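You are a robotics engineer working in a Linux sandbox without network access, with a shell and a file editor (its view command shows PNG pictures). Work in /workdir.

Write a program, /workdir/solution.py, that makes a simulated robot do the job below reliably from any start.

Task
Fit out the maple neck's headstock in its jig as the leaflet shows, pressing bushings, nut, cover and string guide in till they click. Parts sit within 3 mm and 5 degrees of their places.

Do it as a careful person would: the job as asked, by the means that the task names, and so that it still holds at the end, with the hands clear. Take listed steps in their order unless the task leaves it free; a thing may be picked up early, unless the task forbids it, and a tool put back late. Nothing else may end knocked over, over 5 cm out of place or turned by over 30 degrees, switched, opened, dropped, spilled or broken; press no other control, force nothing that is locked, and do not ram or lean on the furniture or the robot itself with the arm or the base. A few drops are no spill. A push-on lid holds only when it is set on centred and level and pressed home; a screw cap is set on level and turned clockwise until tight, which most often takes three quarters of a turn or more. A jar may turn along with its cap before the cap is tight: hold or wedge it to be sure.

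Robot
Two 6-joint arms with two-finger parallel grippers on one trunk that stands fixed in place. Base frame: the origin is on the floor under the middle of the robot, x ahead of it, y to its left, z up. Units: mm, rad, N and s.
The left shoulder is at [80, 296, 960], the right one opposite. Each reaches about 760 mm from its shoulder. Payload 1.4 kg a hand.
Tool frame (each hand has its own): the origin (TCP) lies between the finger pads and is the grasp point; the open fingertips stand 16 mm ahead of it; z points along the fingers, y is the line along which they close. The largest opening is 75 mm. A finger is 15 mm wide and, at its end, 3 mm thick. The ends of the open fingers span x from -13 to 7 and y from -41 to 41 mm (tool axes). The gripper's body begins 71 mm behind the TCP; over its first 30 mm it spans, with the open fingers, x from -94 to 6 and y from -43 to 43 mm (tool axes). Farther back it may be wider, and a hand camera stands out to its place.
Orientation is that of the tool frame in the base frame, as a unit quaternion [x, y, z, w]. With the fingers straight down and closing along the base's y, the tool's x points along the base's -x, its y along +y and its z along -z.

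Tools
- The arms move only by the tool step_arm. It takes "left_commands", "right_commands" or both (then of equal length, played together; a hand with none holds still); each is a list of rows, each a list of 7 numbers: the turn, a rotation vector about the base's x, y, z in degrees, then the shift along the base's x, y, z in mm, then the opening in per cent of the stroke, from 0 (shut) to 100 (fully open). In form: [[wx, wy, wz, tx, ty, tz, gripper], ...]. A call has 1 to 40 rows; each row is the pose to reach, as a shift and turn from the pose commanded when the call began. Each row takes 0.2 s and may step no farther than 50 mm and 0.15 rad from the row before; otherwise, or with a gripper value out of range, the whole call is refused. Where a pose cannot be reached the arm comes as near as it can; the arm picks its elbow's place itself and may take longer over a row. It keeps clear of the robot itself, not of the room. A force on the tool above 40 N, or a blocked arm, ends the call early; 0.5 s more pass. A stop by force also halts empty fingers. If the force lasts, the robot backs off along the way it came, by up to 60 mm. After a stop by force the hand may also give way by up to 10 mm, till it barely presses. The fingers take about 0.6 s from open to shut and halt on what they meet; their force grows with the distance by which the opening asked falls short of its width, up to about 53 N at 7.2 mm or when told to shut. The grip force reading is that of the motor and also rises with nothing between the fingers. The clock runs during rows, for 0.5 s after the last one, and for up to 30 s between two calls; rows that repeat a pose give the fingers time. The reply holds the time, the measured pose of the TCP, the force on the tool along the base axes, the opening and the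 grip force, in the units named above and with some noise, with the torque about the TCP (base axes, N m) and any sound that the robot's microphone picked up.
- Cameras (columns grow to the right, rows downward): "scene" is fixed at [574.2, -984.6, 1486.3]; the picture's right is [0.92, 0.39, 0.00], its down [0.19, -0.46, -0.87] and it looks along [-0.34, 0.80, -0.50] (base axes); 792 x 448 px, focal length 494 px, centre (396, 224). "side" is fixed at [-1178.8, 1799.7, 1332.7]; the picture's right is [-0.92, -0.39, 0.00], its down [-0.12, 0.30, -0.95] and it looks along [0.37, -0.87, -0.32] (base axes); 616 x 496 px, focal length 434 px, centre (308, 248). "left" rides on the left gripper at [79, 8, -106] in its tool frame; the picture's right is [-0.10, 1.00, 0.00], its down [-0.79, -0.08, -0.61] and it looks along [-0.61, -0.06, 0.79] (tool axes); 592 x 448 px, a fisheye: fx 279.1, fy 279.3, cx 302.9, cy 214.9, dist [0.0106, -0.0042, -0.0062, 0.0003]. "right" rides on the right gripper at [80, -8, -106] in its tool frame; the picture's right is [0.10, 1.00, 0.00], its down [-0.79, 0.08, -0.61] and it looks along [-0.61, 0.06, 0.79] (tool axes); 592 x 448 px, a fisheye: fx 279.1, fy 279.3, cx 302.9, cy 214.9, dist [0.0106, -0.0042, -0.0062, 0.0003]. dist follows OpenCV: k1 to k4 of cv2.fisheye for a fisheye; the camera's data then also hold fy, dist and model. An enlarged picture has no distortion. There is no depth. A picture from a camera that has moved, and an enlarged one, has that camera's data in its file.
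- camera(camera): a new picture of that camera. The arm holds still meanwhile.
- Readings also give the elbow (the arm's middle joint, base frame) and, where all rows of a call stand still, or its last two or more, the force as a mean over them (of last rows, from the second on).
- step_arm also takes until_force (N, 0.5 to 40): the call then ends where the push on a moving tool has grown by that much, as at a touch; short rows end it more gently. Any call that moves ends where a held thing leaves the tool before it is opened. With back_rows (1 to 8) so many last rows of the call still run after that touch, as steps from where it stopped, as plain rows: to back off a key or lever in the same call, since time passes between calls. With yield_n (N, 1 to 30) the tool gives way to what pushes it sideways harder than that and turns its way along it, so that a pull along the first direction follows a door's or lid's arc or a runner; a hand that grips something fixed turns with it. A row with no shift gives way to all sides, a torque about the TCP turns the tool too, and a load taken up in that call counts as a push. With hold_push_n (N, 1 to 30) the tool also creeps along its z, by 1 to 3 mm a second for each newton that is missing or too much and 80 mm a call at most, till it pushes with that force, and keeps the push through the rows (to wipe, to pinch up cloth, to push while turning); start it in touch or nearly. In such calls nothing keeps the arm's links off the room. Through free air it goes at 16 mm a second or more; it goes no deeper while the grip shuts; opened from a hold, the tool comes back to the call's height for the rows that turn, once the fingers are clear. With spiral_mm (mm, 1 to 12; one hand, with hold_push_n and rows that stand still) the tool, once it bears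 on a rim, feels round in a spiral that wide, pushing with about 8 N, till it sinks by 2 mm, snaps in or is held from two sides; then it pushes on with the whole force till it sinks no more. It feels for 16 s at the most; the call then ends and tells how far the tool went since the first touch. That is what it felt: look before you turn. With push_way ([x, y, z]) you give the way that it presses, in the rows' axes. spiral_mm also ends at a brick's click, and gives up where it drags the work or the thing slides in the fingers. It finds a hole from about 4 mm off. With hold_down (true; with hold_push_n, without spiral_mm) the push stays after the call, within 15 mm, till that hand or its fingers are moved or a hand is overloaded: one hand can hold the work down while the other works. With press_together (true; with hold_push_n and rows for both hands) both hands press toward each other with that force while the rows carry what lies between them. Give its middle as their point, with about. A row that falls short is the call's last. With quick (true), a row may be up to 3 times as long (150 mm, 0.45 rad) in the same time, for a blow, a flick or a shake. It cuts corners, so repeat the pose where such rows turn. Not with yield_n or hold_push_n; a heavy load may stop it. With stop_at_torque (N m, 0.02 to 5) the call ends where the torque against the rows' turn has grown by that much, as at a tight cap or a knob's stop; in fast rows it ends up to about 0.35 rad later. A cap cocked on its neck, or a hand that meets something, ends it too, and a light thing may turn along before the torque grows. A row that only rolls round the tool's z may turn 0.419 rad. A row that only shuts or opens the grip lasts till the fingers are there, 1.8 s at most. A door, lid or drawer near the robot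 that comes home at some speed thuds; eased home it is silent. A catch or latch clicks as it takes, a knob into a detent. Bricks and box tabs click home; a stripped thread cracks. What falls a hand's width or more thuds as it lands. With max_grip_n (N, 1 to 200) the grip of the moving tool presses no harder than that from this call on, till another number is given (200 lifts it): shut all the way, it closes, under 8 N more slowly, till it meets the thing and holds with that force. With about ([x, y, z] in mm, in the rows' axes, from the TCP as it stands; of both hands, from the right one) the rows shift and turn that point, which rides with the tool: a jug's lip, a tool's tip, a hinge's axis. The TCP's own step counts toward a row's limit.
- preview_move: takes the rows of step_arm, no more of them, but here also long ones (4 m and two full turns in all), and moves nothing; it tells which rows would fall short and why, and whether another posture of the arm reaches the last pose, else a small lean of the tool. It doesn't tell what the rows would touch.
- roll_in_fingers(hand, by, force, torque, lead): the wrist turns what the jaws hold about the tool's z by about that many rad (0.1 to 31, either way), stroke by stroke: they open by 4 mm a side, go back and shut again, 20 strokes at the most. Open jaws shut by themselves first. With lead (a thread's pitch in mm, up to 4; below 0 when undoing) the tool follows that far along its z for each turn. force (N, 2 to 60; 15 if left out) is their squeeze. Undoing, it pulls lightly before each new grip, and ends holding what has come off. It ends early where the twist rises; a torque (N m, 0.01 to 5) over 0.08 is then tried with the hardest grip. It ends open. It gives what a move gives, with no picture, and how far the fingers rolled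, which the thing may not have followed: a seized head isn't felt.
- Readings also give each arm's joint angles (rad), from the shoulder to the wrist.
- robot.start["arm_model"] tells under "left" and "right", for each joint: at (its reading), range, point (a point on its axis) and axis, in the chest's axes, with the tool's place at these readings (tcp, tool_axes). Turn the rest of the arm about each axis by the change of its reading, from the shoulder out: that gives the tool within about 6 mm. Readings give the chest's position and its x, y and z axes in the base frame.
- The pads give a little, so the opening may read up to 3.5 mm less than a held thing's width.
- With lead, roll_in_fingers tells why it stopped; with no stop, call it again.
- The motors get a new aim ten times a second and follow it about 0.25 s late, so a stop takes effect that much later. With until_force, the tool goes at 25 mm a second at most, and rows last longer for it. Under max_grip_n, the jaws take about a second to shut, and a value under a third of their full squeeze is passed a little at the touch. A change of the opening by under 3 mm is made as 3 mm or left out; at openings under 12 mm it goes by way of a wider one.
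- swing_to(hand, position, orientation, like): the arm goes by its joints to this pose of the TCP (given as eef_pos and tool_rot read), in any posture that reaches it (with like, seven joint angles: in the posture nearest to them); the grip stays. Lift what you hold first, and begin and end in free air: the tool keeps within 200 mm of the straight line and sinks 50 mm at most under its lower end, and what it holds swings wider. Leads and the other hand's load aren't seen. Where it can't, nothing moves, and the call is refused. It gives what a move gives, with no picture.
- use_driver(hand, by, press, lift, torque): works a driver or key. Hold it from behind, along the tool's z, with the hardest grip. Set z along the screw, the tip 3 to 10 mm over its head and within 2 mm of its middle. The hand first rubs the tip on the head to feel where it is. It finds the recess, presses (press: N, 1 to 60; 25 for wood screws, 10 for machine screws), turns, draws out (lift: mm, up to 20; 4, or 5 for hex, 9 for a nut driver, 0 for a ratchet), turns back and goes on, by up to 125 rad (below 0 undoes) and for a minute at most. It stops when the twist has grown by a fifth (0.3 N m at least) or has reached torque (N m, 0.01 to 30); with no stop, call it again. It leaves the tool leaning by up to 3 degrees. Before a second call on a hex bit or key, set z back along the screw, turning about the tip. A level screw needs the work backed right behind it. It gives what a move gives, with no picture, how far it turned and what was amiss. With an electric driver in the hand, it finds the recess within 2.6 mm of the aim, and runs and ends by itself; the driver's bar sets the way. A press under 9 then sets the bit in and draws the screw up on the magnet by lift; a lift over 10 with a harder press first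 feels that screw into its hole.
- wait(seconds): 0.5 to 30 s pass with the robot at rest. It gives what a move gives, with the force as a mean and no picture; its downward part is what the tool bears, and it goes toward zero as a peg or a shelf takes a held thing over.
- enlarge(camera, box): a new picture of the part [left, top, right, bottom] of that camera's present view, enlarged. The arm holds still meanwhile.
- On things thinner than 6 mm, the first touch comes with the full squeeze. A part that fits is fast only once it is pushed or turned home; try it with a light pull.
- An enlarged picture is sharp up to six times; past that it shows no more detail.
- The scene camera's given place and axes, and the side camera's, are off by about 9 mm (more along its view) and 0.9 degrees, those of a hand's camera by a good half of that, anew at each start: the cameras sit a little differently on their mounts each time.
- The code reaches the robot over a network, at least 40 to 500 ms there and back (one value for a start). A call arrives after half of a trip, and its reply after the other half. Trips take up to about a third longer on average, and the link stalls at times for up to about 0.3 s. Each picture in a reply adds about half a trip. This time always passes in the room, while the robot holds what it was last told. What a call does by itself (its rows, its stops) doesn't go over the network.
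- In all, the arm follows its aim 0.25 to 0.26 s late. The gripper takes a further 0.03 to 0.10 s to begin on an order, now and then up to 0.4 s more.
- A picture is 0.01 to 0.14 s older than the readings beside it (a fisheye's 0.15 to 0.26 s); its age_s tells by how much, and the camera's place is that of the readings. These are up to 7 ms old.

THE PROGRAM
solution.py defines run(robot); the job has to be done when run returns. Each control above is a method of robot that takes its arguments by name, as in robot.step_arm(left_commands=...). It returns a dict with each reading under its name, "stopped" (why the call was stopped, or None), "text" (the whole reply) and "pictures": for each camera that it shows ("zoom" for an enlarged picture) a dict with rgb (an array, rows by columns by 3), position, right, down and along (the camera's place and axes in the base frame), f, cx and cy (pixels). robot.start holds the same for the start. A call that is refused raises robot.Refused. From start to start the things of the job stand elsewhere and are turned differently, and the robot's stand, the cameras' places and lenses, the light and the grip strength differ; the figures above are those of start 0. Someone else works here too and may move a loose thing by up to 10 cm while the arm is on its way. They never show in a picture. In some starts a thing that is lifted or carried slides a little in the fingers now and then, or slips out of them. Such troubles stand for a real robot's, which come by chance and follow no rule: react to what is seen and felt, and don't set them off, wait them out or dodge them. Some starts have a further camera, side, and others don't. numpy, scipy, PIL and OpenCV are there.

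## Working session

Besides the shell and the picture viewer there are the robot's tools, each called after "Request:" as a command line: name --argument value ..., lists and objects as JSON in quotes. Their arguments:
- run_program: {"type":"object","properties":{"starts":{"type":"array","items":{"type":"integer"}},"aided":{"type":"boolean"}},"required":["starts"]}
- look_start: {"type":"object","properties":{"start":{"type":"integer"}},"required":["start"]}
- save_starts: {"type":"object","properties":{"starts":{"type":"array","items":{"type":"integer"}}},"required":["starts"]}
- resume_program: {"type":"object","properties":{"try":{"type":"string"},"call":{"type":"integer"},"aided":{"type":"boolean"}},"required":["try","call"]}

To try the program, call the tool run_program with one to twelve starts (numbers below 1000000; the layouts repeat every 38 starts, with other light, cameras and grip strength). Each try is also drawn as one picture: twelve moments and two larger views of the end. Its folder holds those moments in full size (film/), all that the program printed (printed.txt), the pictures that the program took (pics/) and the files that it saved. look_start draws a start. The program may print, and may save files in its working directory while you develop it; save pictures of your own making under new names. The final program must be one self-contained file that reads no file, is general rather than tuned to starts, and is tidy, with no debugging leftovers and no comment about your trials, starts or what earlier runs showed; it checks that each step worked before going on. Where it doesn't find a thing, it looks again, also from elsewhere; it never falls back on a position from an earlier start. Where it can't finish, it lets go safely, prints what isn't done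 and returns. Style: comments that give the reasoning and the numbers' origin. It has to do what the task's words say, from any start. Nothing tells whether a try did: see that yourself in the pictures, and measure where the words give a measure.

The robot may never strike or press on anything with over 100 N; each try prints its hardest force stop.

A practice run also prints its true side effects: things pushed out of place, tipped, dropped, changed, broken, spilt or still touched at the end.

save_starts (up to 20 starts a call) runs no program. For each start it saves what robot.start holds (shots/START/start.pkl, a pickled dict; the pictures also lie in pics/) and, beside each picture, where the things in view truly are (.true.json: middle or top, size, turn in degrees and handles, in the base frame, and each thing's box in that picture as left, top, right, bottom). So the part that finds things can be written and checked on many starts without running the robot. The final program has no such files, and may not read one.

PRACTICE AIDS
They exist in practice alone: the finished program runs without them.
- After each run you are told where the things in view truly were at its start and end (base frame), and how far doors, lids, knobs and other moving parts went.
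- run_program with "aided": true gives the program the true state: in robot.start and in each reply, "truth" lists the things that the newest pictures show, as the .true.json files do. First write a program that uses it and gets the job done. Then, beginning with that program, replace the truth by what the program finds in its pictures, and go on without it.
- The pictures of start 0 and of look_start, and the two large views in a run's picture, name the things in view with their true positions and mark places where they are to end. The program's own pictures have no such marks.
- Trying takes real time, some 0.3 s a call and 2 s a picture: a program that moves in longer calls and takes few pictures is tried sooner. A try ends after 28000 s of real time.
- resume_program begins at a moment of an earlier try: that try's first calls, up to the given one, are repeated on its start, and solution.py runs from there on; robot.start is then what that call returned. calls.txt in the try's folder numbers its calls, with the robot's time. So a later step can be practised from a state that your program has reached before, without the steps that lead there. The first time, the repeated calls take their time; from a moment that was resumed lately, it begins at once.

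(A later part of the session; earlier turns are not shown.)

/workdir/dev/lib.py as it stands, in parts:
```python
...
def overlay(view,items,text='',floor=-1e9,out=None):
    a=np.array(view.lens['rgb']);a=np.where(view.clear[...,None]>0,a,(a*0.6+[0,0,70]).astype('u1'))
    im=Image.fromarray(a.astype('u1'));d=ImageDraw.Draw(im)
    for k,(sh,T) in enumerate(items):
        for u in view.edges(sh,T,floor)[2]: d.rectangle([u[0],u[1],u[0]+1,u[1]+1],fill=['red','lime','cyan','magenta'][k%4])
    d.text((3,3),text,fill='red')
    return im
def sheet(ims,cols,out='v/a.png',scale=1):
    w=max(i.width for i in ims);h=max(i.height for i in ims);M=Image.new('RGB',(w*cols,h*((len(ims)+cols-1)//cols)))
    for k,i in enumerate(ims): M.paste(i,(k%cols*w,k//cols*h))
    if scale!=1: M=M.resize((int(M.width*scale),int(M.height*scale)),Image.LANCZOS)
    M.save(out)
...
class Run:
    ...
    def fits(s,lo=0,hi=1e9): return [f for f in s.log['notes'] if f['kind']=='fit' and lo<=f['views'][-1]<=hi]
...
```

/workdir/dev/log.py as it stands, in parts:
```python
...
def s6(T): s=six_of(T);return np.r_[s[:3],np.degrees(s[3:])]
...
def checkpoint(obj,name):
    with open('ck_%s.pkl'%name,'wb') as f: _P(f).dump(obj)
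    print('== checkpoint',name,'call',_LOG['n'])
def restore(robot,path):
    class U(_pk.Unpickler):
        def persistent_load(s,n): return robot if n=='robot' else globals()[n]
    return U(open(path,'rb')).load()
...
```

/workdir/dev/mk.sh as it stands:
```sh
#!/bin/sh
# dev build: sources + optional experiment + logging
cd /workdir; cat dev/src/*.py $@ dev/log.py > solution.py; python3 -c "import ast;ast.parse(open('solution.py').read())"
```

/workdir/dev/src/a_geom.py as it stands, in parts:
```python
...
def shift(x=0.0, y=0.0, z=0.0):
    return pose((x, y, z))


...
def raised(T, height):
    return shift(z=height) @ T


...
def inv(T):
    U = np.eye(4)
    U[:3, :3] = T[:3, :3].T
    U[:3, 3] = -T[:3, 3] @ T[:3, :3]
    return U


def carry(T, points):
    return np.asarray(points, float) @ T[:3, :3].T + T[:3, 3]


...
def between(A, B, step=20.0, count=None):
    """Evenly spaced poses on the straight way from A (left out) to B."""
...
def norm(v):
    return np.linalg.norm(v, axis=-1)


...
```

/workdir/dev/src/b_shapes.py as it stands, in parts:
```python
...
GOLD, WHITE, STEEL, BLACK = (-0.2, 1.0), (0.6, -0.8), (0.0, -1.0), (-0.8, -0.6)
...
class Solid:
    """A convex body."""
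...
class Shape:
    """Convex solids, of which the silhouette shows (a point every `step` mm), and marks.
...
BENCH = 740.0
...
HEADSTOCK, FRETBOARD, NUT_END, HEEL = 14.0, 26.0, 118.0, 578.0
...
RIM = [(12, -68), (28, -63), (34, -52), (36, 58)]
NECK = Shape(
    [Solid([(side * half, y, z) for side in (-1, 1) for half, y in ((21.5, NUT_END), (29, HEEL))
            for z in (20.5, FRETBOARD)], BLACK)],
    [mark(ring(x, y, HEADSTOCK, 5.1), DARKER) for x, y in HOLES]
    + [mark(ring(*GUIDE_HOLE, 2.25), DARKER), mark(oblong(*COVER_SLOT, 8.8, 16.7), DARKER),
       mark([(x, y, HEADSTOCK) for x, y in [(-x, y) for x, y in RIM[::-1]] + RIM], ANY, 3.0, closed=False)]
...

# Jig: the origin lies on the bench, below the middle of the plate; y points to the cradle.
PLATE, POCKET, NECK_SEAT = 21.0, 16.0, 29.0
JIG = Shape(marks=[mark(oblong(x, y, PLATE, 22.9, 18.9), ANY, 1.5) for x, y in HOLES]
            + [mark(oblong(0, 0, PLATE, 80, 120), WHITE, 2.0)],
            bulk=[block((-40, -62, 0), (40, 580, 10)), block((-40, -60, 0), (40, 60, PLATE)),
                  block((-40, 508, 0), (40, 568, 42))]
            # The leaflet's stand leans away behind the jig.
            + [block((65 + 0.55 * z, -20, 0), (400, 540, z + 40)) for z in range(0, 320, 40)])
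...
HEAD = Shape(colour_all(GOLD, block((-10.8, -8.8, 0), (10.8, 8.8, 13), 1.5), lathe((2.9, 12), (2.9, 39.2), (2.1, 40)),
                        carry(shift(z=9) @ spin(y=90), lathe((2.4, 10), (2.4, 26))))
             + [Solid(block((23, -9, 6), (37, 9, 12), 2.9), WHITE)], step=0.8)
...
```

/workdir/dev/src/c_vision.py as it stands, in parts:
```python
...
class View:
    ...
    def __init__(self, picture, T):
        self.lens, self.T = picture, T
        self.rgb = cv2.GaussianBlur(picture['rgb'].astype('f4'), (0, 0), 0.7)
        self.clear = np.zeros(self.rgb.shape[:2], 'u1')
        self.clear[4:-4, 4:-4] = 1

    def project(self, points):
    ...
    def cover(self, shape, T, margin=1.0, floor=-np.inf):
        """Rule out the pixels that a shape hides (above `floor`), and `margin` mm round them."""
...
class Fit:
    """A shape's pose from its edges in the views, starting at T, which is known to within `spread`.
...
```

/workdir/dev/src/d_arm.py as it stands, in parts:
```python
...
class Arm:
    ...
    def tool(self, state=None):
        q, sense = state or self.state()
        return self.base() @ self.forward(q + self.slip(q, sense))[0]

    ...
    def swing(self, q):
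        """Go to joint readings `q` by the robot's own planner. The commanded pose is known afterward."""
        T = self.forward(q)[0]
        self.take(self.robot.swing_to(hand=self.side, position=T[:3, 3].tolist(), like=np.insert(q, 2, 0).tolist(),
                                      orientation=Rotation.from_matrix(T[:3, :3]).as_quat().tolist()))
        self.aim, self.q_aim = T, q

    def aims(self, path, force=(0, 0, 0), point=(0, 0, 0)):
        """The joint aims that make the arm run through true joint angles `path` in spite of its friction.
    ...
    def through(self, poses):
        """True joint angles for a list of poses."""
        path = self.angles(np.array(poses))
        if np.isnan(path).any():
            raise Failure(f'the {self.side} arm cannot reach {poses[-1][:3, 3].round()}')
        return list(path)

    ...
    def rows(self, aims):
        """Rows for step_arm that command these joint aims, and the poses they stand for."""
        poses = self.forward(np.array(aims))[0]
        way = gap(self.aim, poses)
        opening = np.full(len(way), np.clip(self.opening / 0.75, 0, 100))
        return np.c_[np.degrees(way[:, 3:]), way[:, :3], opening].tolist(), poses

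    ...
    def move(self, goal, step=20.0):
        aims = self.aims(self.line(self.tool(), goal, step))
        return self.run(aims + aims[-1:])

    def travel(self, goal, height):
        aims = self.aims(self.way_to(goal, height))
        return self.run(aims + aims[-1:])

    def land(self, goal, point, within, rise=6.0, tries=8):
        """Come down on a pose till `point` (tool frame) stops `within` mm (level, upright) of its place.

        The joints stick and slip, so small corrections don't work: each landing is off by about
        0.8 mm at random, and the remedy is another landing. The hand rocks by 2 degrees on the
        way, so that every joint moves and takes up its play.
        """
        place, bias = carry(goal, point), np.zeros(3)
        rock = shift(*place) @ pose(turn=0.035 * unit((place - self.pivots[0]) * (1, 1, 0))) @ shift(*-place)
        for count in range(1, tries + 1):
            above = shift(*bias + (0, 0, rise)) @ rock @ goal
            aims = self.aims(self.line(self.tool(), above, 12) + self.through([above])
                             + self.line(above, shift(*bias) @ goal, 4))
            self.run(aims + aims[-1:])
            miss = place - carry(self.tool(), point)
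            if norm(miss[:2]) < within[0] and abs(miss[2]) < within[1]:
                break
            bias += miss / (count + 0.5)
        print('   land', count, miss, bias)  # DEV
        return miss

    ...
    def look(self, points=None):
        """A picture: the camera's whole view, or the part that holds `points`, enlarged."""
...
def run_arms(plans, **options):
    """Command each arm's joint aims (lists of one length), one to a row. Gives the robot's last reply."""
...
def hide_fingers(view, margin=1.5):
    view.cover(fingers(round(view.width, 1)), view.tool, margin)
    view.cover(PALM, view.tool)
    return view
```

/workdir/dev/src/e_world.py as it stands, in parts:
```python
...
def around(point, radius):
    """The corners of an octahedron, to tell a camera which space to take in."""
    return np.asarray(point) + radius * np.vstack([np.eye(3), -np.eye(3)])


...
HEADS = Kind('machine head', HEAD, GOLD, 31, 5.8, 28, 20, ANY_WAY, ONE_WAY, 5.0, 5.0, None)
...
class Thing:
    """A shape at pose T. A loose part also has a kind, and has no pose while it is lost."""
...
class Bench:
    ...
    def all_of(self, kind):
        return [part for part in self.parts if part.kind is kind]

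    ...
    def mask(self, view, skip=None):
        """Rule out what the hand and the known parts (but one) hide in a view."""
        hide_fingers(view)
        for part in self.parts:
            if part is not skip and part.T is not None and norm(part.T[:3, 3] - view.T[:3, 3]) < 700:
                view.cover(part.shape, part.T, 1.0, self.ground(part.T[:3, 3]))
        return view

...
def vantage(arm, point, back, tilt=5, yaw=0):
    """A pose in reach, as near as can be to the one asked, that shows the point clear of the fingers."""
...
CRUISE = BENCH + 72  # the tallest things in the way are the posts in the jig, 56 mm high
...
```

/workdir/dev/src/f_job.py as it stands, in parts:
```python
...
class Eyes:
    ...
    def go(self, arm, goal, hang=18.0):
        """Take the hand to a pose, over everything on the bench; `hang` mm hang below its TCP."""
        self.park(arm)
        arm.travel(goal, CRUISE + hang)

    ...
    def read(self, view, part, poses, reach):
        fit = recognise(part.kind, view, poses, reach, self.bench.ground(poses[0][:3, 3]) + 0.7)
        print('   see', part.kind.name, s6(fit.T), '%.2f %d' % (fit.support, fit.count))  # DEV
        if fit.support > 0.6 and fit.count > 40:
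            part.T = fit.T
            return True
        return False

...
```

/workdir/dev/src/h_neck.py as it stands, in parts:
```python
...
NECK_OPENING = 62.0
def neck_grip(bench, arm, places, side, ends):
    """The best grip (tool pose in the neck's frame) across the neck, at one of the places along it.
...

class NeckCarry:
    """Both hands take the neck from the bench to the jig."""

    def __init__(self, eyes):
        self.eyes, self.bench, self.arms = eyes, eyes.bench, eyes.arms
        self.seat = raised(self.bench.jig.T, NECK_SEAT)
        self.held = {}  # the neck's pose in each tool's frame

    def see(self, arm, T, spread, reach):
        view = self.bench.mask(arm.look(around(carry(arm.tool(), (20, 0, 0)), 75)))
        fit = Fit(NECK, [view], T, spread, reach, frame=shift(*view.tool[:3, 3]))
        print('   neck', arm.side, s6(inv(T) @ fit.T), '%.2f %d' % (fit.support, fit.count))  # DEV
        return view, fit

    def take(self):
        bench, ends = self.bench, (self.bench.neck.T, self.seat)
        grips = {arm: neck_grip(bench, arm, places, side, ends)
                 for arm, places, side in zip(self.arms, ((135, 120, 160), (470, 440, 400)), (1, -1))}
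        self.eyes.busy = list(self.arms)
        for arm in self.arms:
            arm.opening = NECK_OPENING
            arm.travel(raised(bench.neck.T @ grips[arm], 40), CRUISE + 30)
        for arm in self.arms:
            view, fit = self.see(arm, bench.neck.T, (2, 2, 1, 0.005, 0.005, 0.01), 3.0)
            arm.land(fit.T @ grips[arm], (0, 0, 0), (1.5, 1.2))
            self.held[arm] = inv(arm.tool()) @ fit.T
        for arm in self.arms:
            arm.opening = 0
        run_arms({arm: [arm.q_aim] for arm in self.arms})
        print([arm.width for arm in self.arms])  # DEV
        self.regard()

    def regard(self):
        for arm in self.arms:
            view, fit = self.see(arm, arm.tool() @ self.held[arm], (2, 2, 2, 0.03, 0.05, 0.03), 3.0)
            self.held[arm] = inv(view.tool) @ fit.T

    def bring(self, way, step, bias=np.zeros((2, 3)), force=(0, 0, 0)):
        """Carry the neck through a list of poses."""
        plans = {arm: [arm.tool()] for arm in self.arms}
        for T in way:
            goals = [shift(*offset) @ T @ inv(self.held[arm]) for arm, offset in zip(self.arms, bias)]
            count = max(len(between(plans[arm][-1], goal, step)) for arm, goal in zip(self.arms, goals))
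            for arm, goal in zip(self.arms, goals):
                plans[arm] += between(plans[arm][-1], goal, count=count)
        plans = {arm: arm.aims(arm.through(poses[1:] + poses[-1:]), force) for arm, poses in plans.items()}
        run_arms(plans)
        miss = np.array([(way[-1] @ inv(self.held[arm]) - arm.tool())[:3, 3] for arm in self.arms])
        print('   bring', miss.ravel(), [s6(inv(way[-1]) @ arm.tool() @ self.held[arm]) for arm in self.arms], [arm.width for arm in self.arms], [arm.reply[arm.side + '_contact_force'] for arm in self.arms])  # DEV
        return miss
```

Request:
resume_program --try "024_start5" --call 76 --aided true

```text
start 5: the program ran to its end; ended at 341 s after 197 calls; force stops 0; side effects: none; picture: runs/029_start5/film.png
truly, at the start (base frame, mm): fretted maple neck middle [307.0, 2.0, 753.0], turned -90.0 degrees; gold machine head middle [445.0, -334.0, 760.0], turned -18.0 degrees; gold machine head middle [453.0, -18.0, 760.0], turned 96.0 degrees; gold machine head middle [395.0, -259.0, 760.0], turned -86.0 degrees; gold machine head middle [392.0, -187.0, 760.0], turned 165.0 degrees; gold machine head middle [401.0, -122.0, 760.0], turned -62.0 degrees; gold machine head middle [469.0, -120.0, 760.0], turned -167.0 degrees; gold bushing middle [430.0, 362.0, 757.0], turned -78.0 degrees; gold bushing middle [430.0, 326.0, 757.0], turned -86.0 degrees; gold bushing middle [418.0, 292.0, 757.0], turned -94.0 degrees; gold bushing middle [418.0, 246.0, 757.0], turned -94.0 degrees; gold bushing middle [419.0, 209.0, 757.0], turned -96.0 degrees; gold bushing middle [415.0, 155.0, 757.0], turned -96.0 degrees; truss rod cover middle [425.0, 115.0, 753.0], turned -90.0 degrees; silver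 string guide middle [425.0, 73.0, 753.0], turned -90.0 degrees; white string nut middle [425.0, 37.0, 757.0], turned -90.0 degrees
truly, at the end (base frame, mm): fretted maple neck middle [307.0, 2.0, 753.0], turned -90.0 degrees; gold machine head middle [445.0, -334.0, 760.0], turned -18.0 degrees; gold machine head middle [453.0, -18.0, 760.0], turned 96.0 degrees; gold machine head middle [395.0, -259.0, 760.0], turned -86.0 degrees; gold machine head middle [392.0, -187.0, 760.0], turned 165.0 degrees; gold machine head middle [401.0, -122.0, 760.0], turned -62.0 degrees; gold machine head middle [469.0, -120.0, 760.0], turned -167.0 degrees; gold bushing middle [430.0, 362.0, 757.0], turned -78.0 degrees; gold bushing middle [430.0, 326.0, 757.0], turned -86.0 degrees; gold bushing middle [418.0, 292.0, 757.0], turned -94.0 degrees; gold bushing middle [418.0, 246.0, 757.0], turned -94.0 degrees; gold bushing middle [419.0, 209.0, 757.0], turned -96.0 degrees; gold bushing middle [415.0, 155.0, 757.0], turned -96.0 degrees; truss rod cover middle [425.0, 115.0, 753.0], turned -90.0 degrees; silver string guide middle [425.0, 73.0, 753.0], turned -90.0 degrees; white string nut middle [425.0, 37.0, 757.0], turned -90.0 degrees
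down16 swing read-aim [ 6.46 -0.54 11.25] [0.36 0.68 0.73] q [ -2. -19. -12.   5.   2.  -5.] [1.1 2.  1.7 2.5 1.5 1.5]
down16 step1 read-aim [3.92 0.35 9.88] [2.1  1.3  2.32] q [ -0. -19.  -6.   6.   1.  -2.] [ 2.4  9.4 12.   8.2  0.6  2.5]
all16 swing read-aim [ 6.56  2.58 11.91] [0.7  0.51 0.73] q [  6. -21. -11.   4.   8.   6.] [1.3 2.9 3.3 3.6 1.7 1.7]
all16 step1 read-aim [ 6.1   1.97 10.8 ] [0.99 1.06 2.41] q [  5. -20.  -9.   2.   8.   7.] [2.4 6.3 5.2 3.9 2.  2.1]
all8 swing read-aim [ 5.36  2.61 10.65] [1.16 0.44 0.6 ] q [  7. -19. -11.   6.   8.   7.] [1.1 1.4 2.8 4.7 2.4 1.4]
all8 step1 read-aim [5.03 3.27 8.6 ] [1.56 1.2  1.62] q [  8. -15.  -7.  -0.   8.   9.] [3.  7.3 8.4 2.6 3.1 3.4]
all30 swing read-aim [ 5.25  1.94 10.  ] [0.69 0.38 0.44] q [  5. -16. -12.   7.   9.   7.] [0.9 2.3 3.8 4.5 1.6 1. ]
all30 step1 read-aim [3.08 1.45 8.4 ] [0.98 1.46 0.97] q [  5. -17.  -4.   5.   9.   9.] [3.3 5.4 9.3 6.3 2.  3.2]
all4 swing read-aim [5.13 2.14 9.56] [0.6  0.24 1.19] q [  5. -17.  -8.   3.   8.   6.] [1.4 2.6 3.4 4.5 3.1 1.3]
all4 step1 read-aim [3.98 1.53 8.97] [1.59 0.7  1.61] q [  5. -17.  -6.   5.   7.   6.] [1.3 4.4 5.7 5.5 2.2 2.1]
calls 197 pics 0 real 55 s cpu 1 s
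```

```bash
cd /workdir; python3 - <<'E'
p='dev/src/h_neck.py';s=open(p).read()
a=s.index("class NeckCarry:")
s=s[:a]+'''class NeckCarry:
    """Both hands take the neck from the bench to the jig."""

    POSTS = POCKET + HEADS.top - NECK_SEAT  # how far above its seat the neck meets the posts

    def __init__(self, eyes):
        self.eyes, self.bench, self.arms = eyes, eyes.bench, eyes.arms
        heads = [head.T for head in self.bench.all_of(HEADS)]
        self.seat = raised(self.bench.jig.T, NECK_SEAT)
        self.seat[:2, 3] = np.mean([carry(T, (0, 0, 30)) for T in heads], 0)[:2]
        # With the neck over the jig, only the buttons show beside it.
        self.buttons = Shape([Solid(carry(inv(self.seat) @ T, HEAD.solids[-1].points), WHITE) for T in heads], step=0.5)
        self.held = {}  # the neck's pose in each tool's frame
        self.bias = np.zeros((2, 3))  # what each hand's aim has been found to need

    def see(self, arm, T, spread, reach):
        view = hide_fingers(arm.look(around(carry(arm.tool(), (25, 0, 0)), 90)))
        fit = Fit(NECK, [view], T, spread, reach, frame=shift(*view.tool[:3, 3]))
        print('   neck', arm.side, s6(inv(view.tool) @ fit.T @ inv(T) @ view.tool), '%.2f %d' % (fit.support, fit.count))  # DEV
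        return view, fit

    def take(self):
        bench, ends = self.bench, (self.bench.neck.T, self.seat)
        grips = {arm: neck_grip(bench, arm, places, side, ends)
                 for arm, places, side in zip(self.arms, ((135, 120, 160), (470, 440, 400)), (1, -1))}
        self.eyes.busy = list(self.arms)
        for arm in self.arms:
            arm.opening = NECK_OPENING
            arm.travel(raised(bench.neck.T @ grips[arm], 40), CRUISE + 30)
        for arm in self.arms:
            view, fit = self.see(arm, bench.neck.T, (2, 2, 1, 0.005, 0.005, 0.01), 3.0)
            arm.land(fit.T @ grips[arm], (0, 0, 0), (1.5, 1.2))
            self.held[arm] = inv(arm.tool()) @ fit.T
        for arm in self.arms:
            arm.opening = 0
        run_arms({arm: [arm.q_aim] for arm in self.arms})
        print([arm.width for arm in self.arms])  # DEV
        for arm in self.arms:
            self.regard(arm)

    def regard(self, arm):
        view, fit = self.see(arm, arm.tool() @ self.held[arm], (2, 2, 2, 0.03, 0.05, 0.03), 3.0)
        self.held[arm] = inv(view.tool) @ fit.T
        return view

    def goals(self, T):
        return [shift(*bias) @ T @ inv(self.held[arm]) for arm, bias in zip(self.arms, self.bias)]

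    def bring(self, way, step):
        """Carry the neck through a list of poses."""
        plans = {arm: [arm.tool()] for arm in self.arms}
        for T in way:
            count = max(len(between(plans[arm][-1], goal, step)) for arm, goal in zip(self.arms, self.goals(T)))
            for arm, goal in zip(self.arms, self.goals(T)):
                plans[arm] += between(plans[arm][-1], goal, count=count)
        run_arms({arm: arm.aims(arm.through(poses[1:] + poses[-1:])) for arm, poses in plans.items()})

    def misses(self, height):
        """How far the headstock and the left hand are from their places with the neck at `height` over its seat."""
        right, left = self.arms
        view = self.regard(right)
        neck = view.tool @ self.held[right]
        view.cover(HEADSTOCK_BODY, neck)
        fit = Fit(self.buttons, [view], self.seat, (2, 2, 1, 0.002, 0.002, 0.003), 4.0)
        seat = fit.T if fit.support > 0.6 and fit.count > 20 else self.seat
        head = (raised(seat, height) - neck)[:3, 3]
        heel = (raised(self.seat, height) @ inv(self.held[left]) - left.tool())[:3, 3]
        heel[1] = head[1]
        print('   miss', height, head, heel, 'buttons', s6(inv(self.seat) @ fit.T), '%.2f %d' % (fit.support, fit.count))  # DEV
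        return np.array([head, heel])

    def settle(self, height, within, rise=6.0, tries=12):
        for count in range(1, tries + 1):
            self.bring([raised(self.seat, height + rise)] * 2 + [raised(self.seat, height + 3)], 4)
            for arm, goal in list(zip(self.arms, self.goals(raised(self.seat, height))))[::-1]:
                arm.glide(goal)
            miss = self.misses(height)
            if norm(miss[0, :2]) < within and abs(miss[0, 2]) < 2 and abs(miss[1, 0]) < 1.5:
                return miss
            self.bias += miss * [[0.75], [1]] / (0.7 + 0.5 * count)
        return miss
'''
open(p,'w').write(s)
p='dev/src/b_shapes.py';s=open(p).read()
s=s.replace("\n# Jig: the origin","HEADSTOCK_BODY = Shape([Solid([(side * x, y, z) for side in (-1, 1) for x, y in RIM + [(22, NUT_END)] for z in (0, HEADSTOCK)])])\n\n# Jig: the origin")
open(p,'w').write(s)
p='dev/src/d_arm.py';s=open(p).read()
s=s.replace('''    def land(self''','''    def glide(self, goal, force=(0, 0, 0), point=(0, 0, 0)):
        """A short move by the joints, which wanders about half as much as one by rows."""
        self.swing(self.aims(self.through([goal]), force, point)[0])

    def land(self''')
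open(p,'w').write(s)
p='dev/src/g_hands.py';s=open(p).read()
s+='''
    def inspect_heads(self):
        """Measure the machine heads against the jig in one picture."""
        bench, arm = self.bench, self.right
        middle = carry(bench.jig.T, (0, 0, PLATE))
        self.go(arm, vantage(arm, middle, 70, 10))
        picture = arm.look(around(middle, 75))
        local = Fit(JIG, [bench.mask(picture)], bench.jig.T, (2, 2, 0.5, 0.003, 0.003, 0.005), 2.5)
        print('jig', s6(inv(bench.jig.T) @ local.T), local.support, local.count)  # DEV
        picture.T = bench.jig.T @ inv(local.T) @ picture.T
        for head in bench.all_of(HEADS):
            picture.uncover()
            fit = Fit(HEAD, [bench.mask(picture, head)], head.T, (1, 1, 0.5, 0.02, 0.02, 0.03), 2.0, BENCH + PLATE + 0.7)
            print('head', s6(inv(bench.jig.T) @ fit.T), '%.2f %d' % (fit.support, fit.count))  # DEV
            head.T = fit.T
'''
open(p,'w').write(s)
p='dev/src/c_vision.py';s=open(p).read()
s=s.replace('''        self.clear = np.zeros(self.rgb.shape[:2], 'u1')
        self.clear[4:-4, 4:-4] = 1
''','''        self.uncover()

    def uncover(self):
        self.clear = np.zeros(self.rgb.shape[:2], 'u1')
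        self.clear[4:-4, 4:-4] = 1
''')
open(p,'w').write(s)
E
cat > dev/x9.py <<'E'

def run(robot):
    e=restore(robot,'/workdir/runs/024_start5/ck_heads.pkl');b=e.bench
    e.busy=[e.right]
    for a in e.arms: a.load=0
    e.inspect_heads()
    c=NeckCarry(e);c.take();N=b.neck.T
    for a in e.arms: a.load=2.5
    c.bring([raised(N,15)],5)
    c.bring([raised(N,70),raised(N,70),raised(c.seat,41)],20);c.regard(e.left)
    c.bias+=0.6*c.misses(41)
    c.settle(c.POSTS+4,0.8)
    for h in (-1,-4):
        e.right.glide(c.goals(raised(c.seat,c.POSTS+h))[0]);m=c.misses(c.POSTS+h)
    if m[0,2]<-4: return
    c.bring([raised(c.seat,16)],3);c.misses(16)
    c.settle(3,0.7,5)
    for a in e.arms: a.load=0
    for a,g in zip(e.arms,c.goals(c.seat)): a.glide(g)
    c.misses(0)
    for a in e.arms: a.opening=NECK_OPENING
    run_arms({a:[a.q_aim] for a in e.arms})
    for a in e.arms: a.move(raised(a.tool(),50),10)
    b.neck=Thing(NECK,c.seat)
    e.go(e.right,vantage(e.right,carry(c.seat,(0,20,14)),70,10))
    v=b.mask(e.right.look(around(carry(c.seat,(0,20,14)),70)))
    f=Fit(NECK,[v],c.seat,(3,3,1,.01,.01,.02),3.0);print(s6(inv(c.seat)@f.T),f.support)
    b.neck.T=f.T
    checkpoint(e,'neck')
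E
sh dev/mk.sh dev/x9.py
```

```text
(no output)
```

Request:
resume_program --try "024_start5" --call 236 --aided true

```text
start 5: the program ran to its end; ended at 408 s after 64 calls; force stops 0; side effects: hs neck is still touched; picture: runs/030_start5/film.png
truly, at the start (base frame, mm): fretted maple neck middle [307.0, 2.0, 753.0], turned -90.0 degrees; gold machine head middle [445.0, -334.0, 760.0], turned -18.0 degrees; gold machine head middle [453.0, -18.0, 760.0], turned 96.0 degrees; gold machine head middle [395.0, -259.0, 760.0], turned -86.0 degrees; gold machine head middle [392.0, -187.0, 760.0], turned 165.0 degrees; gold machine head middle [401.0, -122.0, 760.0], turned -62.0 degrees; gold machine head middle [469.0, -120.0, 760.0], turned -167.0 degrees; gold bushing middle [430.0, 362.0, 757.0], turned -78.0 degrees; gold bushing middle [430.0, 326.0, 757.0], turned -86.0 degrees; gold bushing middle [418.0, 292.0, 757.0], turned -94.0 degrees; gold bushing middle [418.0, 246.0, 757.0], turned -94.0 degrees; gold bushing middle [419.0, 209.0, 757.0], turned -96.0 degrees; gold bushing middle [415.0, 155.0, 757.0], turned -96.0 degrees; truss rod cover middle [425.0, 115.0, 753.0], turned -90.0 degrees; silver string guide middle [425.0, 73.0, 753.0], turned -90.0 degrees; white string nut middle [425.0, 37.0, 757.0], turned -90.0 degrees
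truly, at the end (base frame, mm): fretted maple neck middle [525.0, 2.0, 811.0], turned -90.0 degrees; gold machine head middle [559.0, -295.0, 779.0], turned -91.0 degrees; gold machine head middle [491.0, -215.0, 777.0], turned 89.0 degrees; gold machine head middle [559.0, -253.0, 777.0], turned -90.0 degrees; gold machine head middle [491.0, -253.0, 777.0], turned 90.0 degrees; gold machine head middle [559.0, -211.0, 779.0], turned -90.0 degrees; gold machine head middle [495.0, -291.0, 782.0], turned 90.0 degrees; gold bushing middle [430.0, 362.0, 757.0], turned -78.0 degrees; gold bushing middle [430.0, 326.0, 757.0], turned -86.0 degrees; gold bushing middle [418.0, 292.0, 757.0], turned -94.0 degrees; gold bushing middle [418.0, 246.0, 757.0], turned -94.0 degrees; gold bushing middle [419.0, 209.0, 757.0], turned -96.0 degrees; gold bushing middle [415.0, 155.0, 757.0], turned -96.0 degrees; truss rod cover middle [425.0, 115.0, 753.0], turned -90.0 degrees; silver string guide middle [425.0, 73.0, 753.0], turned -90.0 degrees; white string nut middle [425.0, 37.0, 757.0], turned -90.0 degrees
ft [-0.33  0.67 -0.55  0.05  0.2  -0.01] 0.87 233
   land 4 [ 0.96 -0.52 -0.31] [-0.34 -0.48  1.15]
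[43.2, 54.8]
   neck right [-1.26  0.63 -0.71  0.4  -0.43 -0.29] 1.00 191
   neck left [ 0.95 -0.93 -0.03 -0.06  0.03 -0.03] 0.89 174
   neck left [-0.   -0.01  0.07 -0.02  0.14  0.03] 0.90 174
   neck right [ 0.01 -0.02 -0.05  0.3   0.29 -0.04] 0.98 192
   miss 41 [-1.11  0.46  1.01] [0.81 0.46 1.33] buttons [0.33 0.78 1.32 0.01 0.01 0.01] 0.19 247
   neck right [-0.    0.04 -0.01  0.03  0.02 -0.02] 0.98 191
   miss 31.0 [-0.92 -0.97 -1.09] [ 0.35 -0.97 -2.85] buttons [ 1.13 -0.01  1.02  0.02  0.01 -0.23] 0.26 248
   neck right [ 0.   -0.02  0.01 -0.02  0.08 -0.  ] 0.98 192
   miss 31.0 [-1.05  2.92 -1.58] [-1.64  2.92  1.12] buttons [ 0.85  0.14  0.75  0.01  0.01 -0.17] 0.25 255
   neck right [-0.01  0.02  0.01 -0.05  0.04 -0.01] 0.98 191
   miss 31.0 [ 3.09 -2.12 -0.32] [ 1.7  -2.12  0.92] buttons [-0.08 -0.26  3.02  0.04  0.    0.02] 0.24 245
   neck right [ 0.    0.    0.    0.04 -0.15  0.01] 0.99 191
   miss 31.0 [ 0.05 -1.54  1.76] [ 0.51 -1.54 -1.06] buttons [ 0.42 -0.01  0.39  0.01  0.01 -0.17] 0.29 248
   neck right [ 0.02  0.01  0.21 -0.02 -0.43 -0.01] 0.99 191
   miss 31.0 [-0.07  0.99  1.45] [-0.28  0.99  0.63] buttons [ 0.41  0.67  0.7   0.01  0.01 -0.15] 0.29 248
   neck right [-0.   -0.03 -0.06 -0.07  0.01  0.01] 0.98 192
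   miss 31.0 [ 1.22  2.09 -2.92] [-0.47  2.09  1.21] buttons [0.39 0.92 1.58 0.02 0.   0.04] 0.24 249
   neck right [-0.01  0.02 -0.02  0.06  0.08 -0.01] 0.99 191
   miss 31.0 [ 0.94  0.07 -1.05] [-0.4   0.07 -0.4 ] buttons [ 0.93  0.66  1.03  0.02 -0.    0.03] 0.25 248
   neck right [-0.    0.   -0.    0.05  0.02  0.  ] 0.97 191
   miss 31.0 [ 1.27 -1.36  0.55] [ 1.49 -1.36  0.42] buttons [0.9  0.82 0.9  0.   0.   0.03] 0.26 245
   neck right [ 0.    0.01  0.01  0.06 -0.03 -0.01] 0.99 191
   miss 31.0 [-0.04 -1.32  1.02] [ 1.23 -1.32 -0.52] buttons [ 1.31  0.65  1.23  0.   -0.    0.26] 0.27 245
   neck right [-0.01  0.01  0.    0.01  0.17 -0.02] 0.99 191
   miss 31.0 [-0.42  0.4  -1.35] [1.19 0.4  2.49] buttons [ 0.92  0.16  0.89  0.02  0.01 -0.18] 0.26 248
   neck right [ 0.   -0.02 -0.03 -0.01 -0.01  0.02] 0.99 191
   miss 26.0 [-0.78 -0.87 -3.05] [ 1.19 -0.87 -2.51] buttons [ 0.73  0.08  0.6   0.01  0.01 -0.21] 0.29 248
   neck right [ 0.   -0.02  0.01 -0.06  0.01  0.01] 1.00 192
   miss 23.0 [-1.05 -0.94 -6.04] [ 1.19 -0.94 -5.51] buttons [ 1.19  0.29  0.63  0.01  0.   -0.11] 0.30 245
calls 64 pics 19 real 45 s cpu 3 s
```

```bash
cd /workdir; cat runs/030_start5/printed.txt | cut -c1-200; cat > dev/t.py <<'E'
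exec(open('dev/lib.py').read())
R=Run(30);ns=list(R.info);ims=[]
for n in [ns[0],*ns[6:9],*ns[-4:]]:
    v=R.view(n,1.5);ims.append(overlay(v,[(globals()[f['shape']],f['T']) for f in R.fits(n,n) if f['shape']!='?'],str(n)))
sheet(ims,4,scale=.8)
E
python3 dev/t.py
```

```text
jig [ 0.65 -0.26  0.06 -0.02  0.03 -0.03] 0.9175824175824175 182
head [ -20.61  -38.97   16.2    -3.35   -0.79 -176.73] 0.43 182
head [-21.05  37.79  15.82   0.29   0.06 179.45] 0.92 181
head [-20.77  -0.53  16.02   0.42   0.42 179.79] 0.90 193
head [20.46 38.18 17.01 -0.29 -0.29 -0.4 ] 0.32 180
head [ 21.49 -38.53  15.93   0.     0.28  -0.43] 0.33 169
head [19.92 -0.22 16.81  0.01  0.02 -0.27] 0.65 179
neck grip right [120  10   0   0] 0.050309479171953185 0.2969529727341891 2.7472388374877332
neck grip left [470   0   0   0] 0.0 0.4182014577147841 2.7948324314287825
   neck right [ 0.15 -1.12 -0.41 -0.02 -0.12  0.  ] 0.97 268
   land 3 [ 0.56  0.2  -0.56] [0.74 0.38 1.84]
   neck left [-0.33  0.67 -0.55  0.05  0.2  -0.01] 0.87 233
   land 4 [ 0.96 -0.52 -0.31] [-0.34 -0.48  1.15]
[43.2, 54.8]
   neck right [-1.26  0.63 -0.71  0.4  -0.43 -0.29] 1.00 191
   neck left [ 0.95 -0.93 -0.03 -0.06  0.03 -0.03] 0.89 174
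   neck left [-0.   -0.01  0.07 -0.02  0.14  0.03] 0.90 174
   neck right [ 0.01 -0.02 -0.05  0.3   0.29 -0.04] 0.98 192
   miss 41 [-1.11  0.46  1.01] [0.81 0.46 1.33] buttons [0.33 0.78 1.32 0.01 0.01 0.01] 0.19 247
   neck right [-0.    0.04 -0.01  0.03  0.02 -0.02] 0.98 191
   miss 31.0 [-0.92 -0.97 -1.09] [ 0.35 -0.97 -2.85] buttons [ 1.13 -0.01  1.02  0.02  0.01 -0.23] 0.26 248
   neck right [ 0.   -0.02  0.01 -0.02  0.08 -0.  ] 0.98 192
   miss 31.0 [-1.05  2.92 -1.58] [-1.64  2.92  1.12] buttons [ 0.85  0.14  0.75  0.01  0.01 -0.17] 0.25 255
   neck right [-0.01  0.02  0.01 -0.05  0.04 -0.01] 0.98 191
   miss 31.0 [ 3.09 -2.12 -0.32] [ 1.7  -2.12  0.92] buttons [-0.08 -0.26  3.02  0.04  0.    0.02] 0.24 245
   neck right [ 0.    0.    0.    0.04 -0.15  0.01] 0.99 191
   miss 31.0 [ 0.05 -1.54  1.76] [ 0.51 -1.54 -1.06] buttons [ 0.42 -0.01  0.39  0.01  0.01 -0.17] 0.29 248
   neck right [ 0.02  0.01  0.21 -0.02 -0.43 -0.01] 0.99 191
   miss 31.0 [-0.07  0.99  1.45] [-0.28  0.99  0.63] buttons [ 0.41  0.67  0.7   0.01  0.01 -0.15] 0.29 248
   neck right [-0.   -0.03 -0.06 -0.07  0.01  0.01] 0.98 192
   miss 31.0 [ 1.22  2.09 -2.92] [-0.47  2.09  1.21] buttons [0.39 0.92 1.58 0.02 0.   0.04] 0.24 249
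   neck right [-0.01  0.02 -0.02  0.06  0.08 -0.01] 0.99 191
   miss 31.0 [ 0.94  0.07 -1.05] [-0.4   0.07 -0.4 ] buttons [ 0.93  0.66  1.03  0.02 -0.    0.03] 0.25 248
   neck right [-0.    0.   -0.    0.05  0.02  0.  ] 0.97 191
   miss 31.0 [ 1.27 -1.36  0.55] [ 1.49 -1.36  0.42] buttons [0.9  0.82 0.9  0.   0.   0.03] 0.26 245
   neck right [ 0.    0.01  0.01  0.06 -0.03 -0.01] 0.99 191
   miss 31.0 [-0.04 -1.32  1.02] [ 1.23 -1.32 -0.52] buttons [ 1.31  0.65  1.23  0.   -0.    0.26] 0.27 245
   neck right [-0.01  0.01  0.    0.01  0.17 -0.02] 0.99 191
   miss 31.0 [-0.42  0.4  -1.35] [1.19 0.4  2.49] buttons [ 0.92  0.16  0.89  0.02  0.01 -0.18] 0.26 248
   neck right [ 0.   -0.02 -0.03 -0.01 -0.01  0.02] 0.99 191
   miss 26.0 [-0.78 -0.87 -3.05] [ 1.19 -0.87 -2.51] buttons [ 0.73  0.08  0.6   0.01  0.01 -0.21] 0.29 248
   neck right [ 0.   -0.02  0.01 -0.06  0.01  0.01] 1.00 192
   miss 23.0 [-1.05 -0.94 -6.04] [ 1.19 -0.94 -5.51] buttons [ 1.19  0.29  0.63  0.01  0.   -0.11] 0.30 245
calls 64 pics 19 real 45 s cpu 3 s
```

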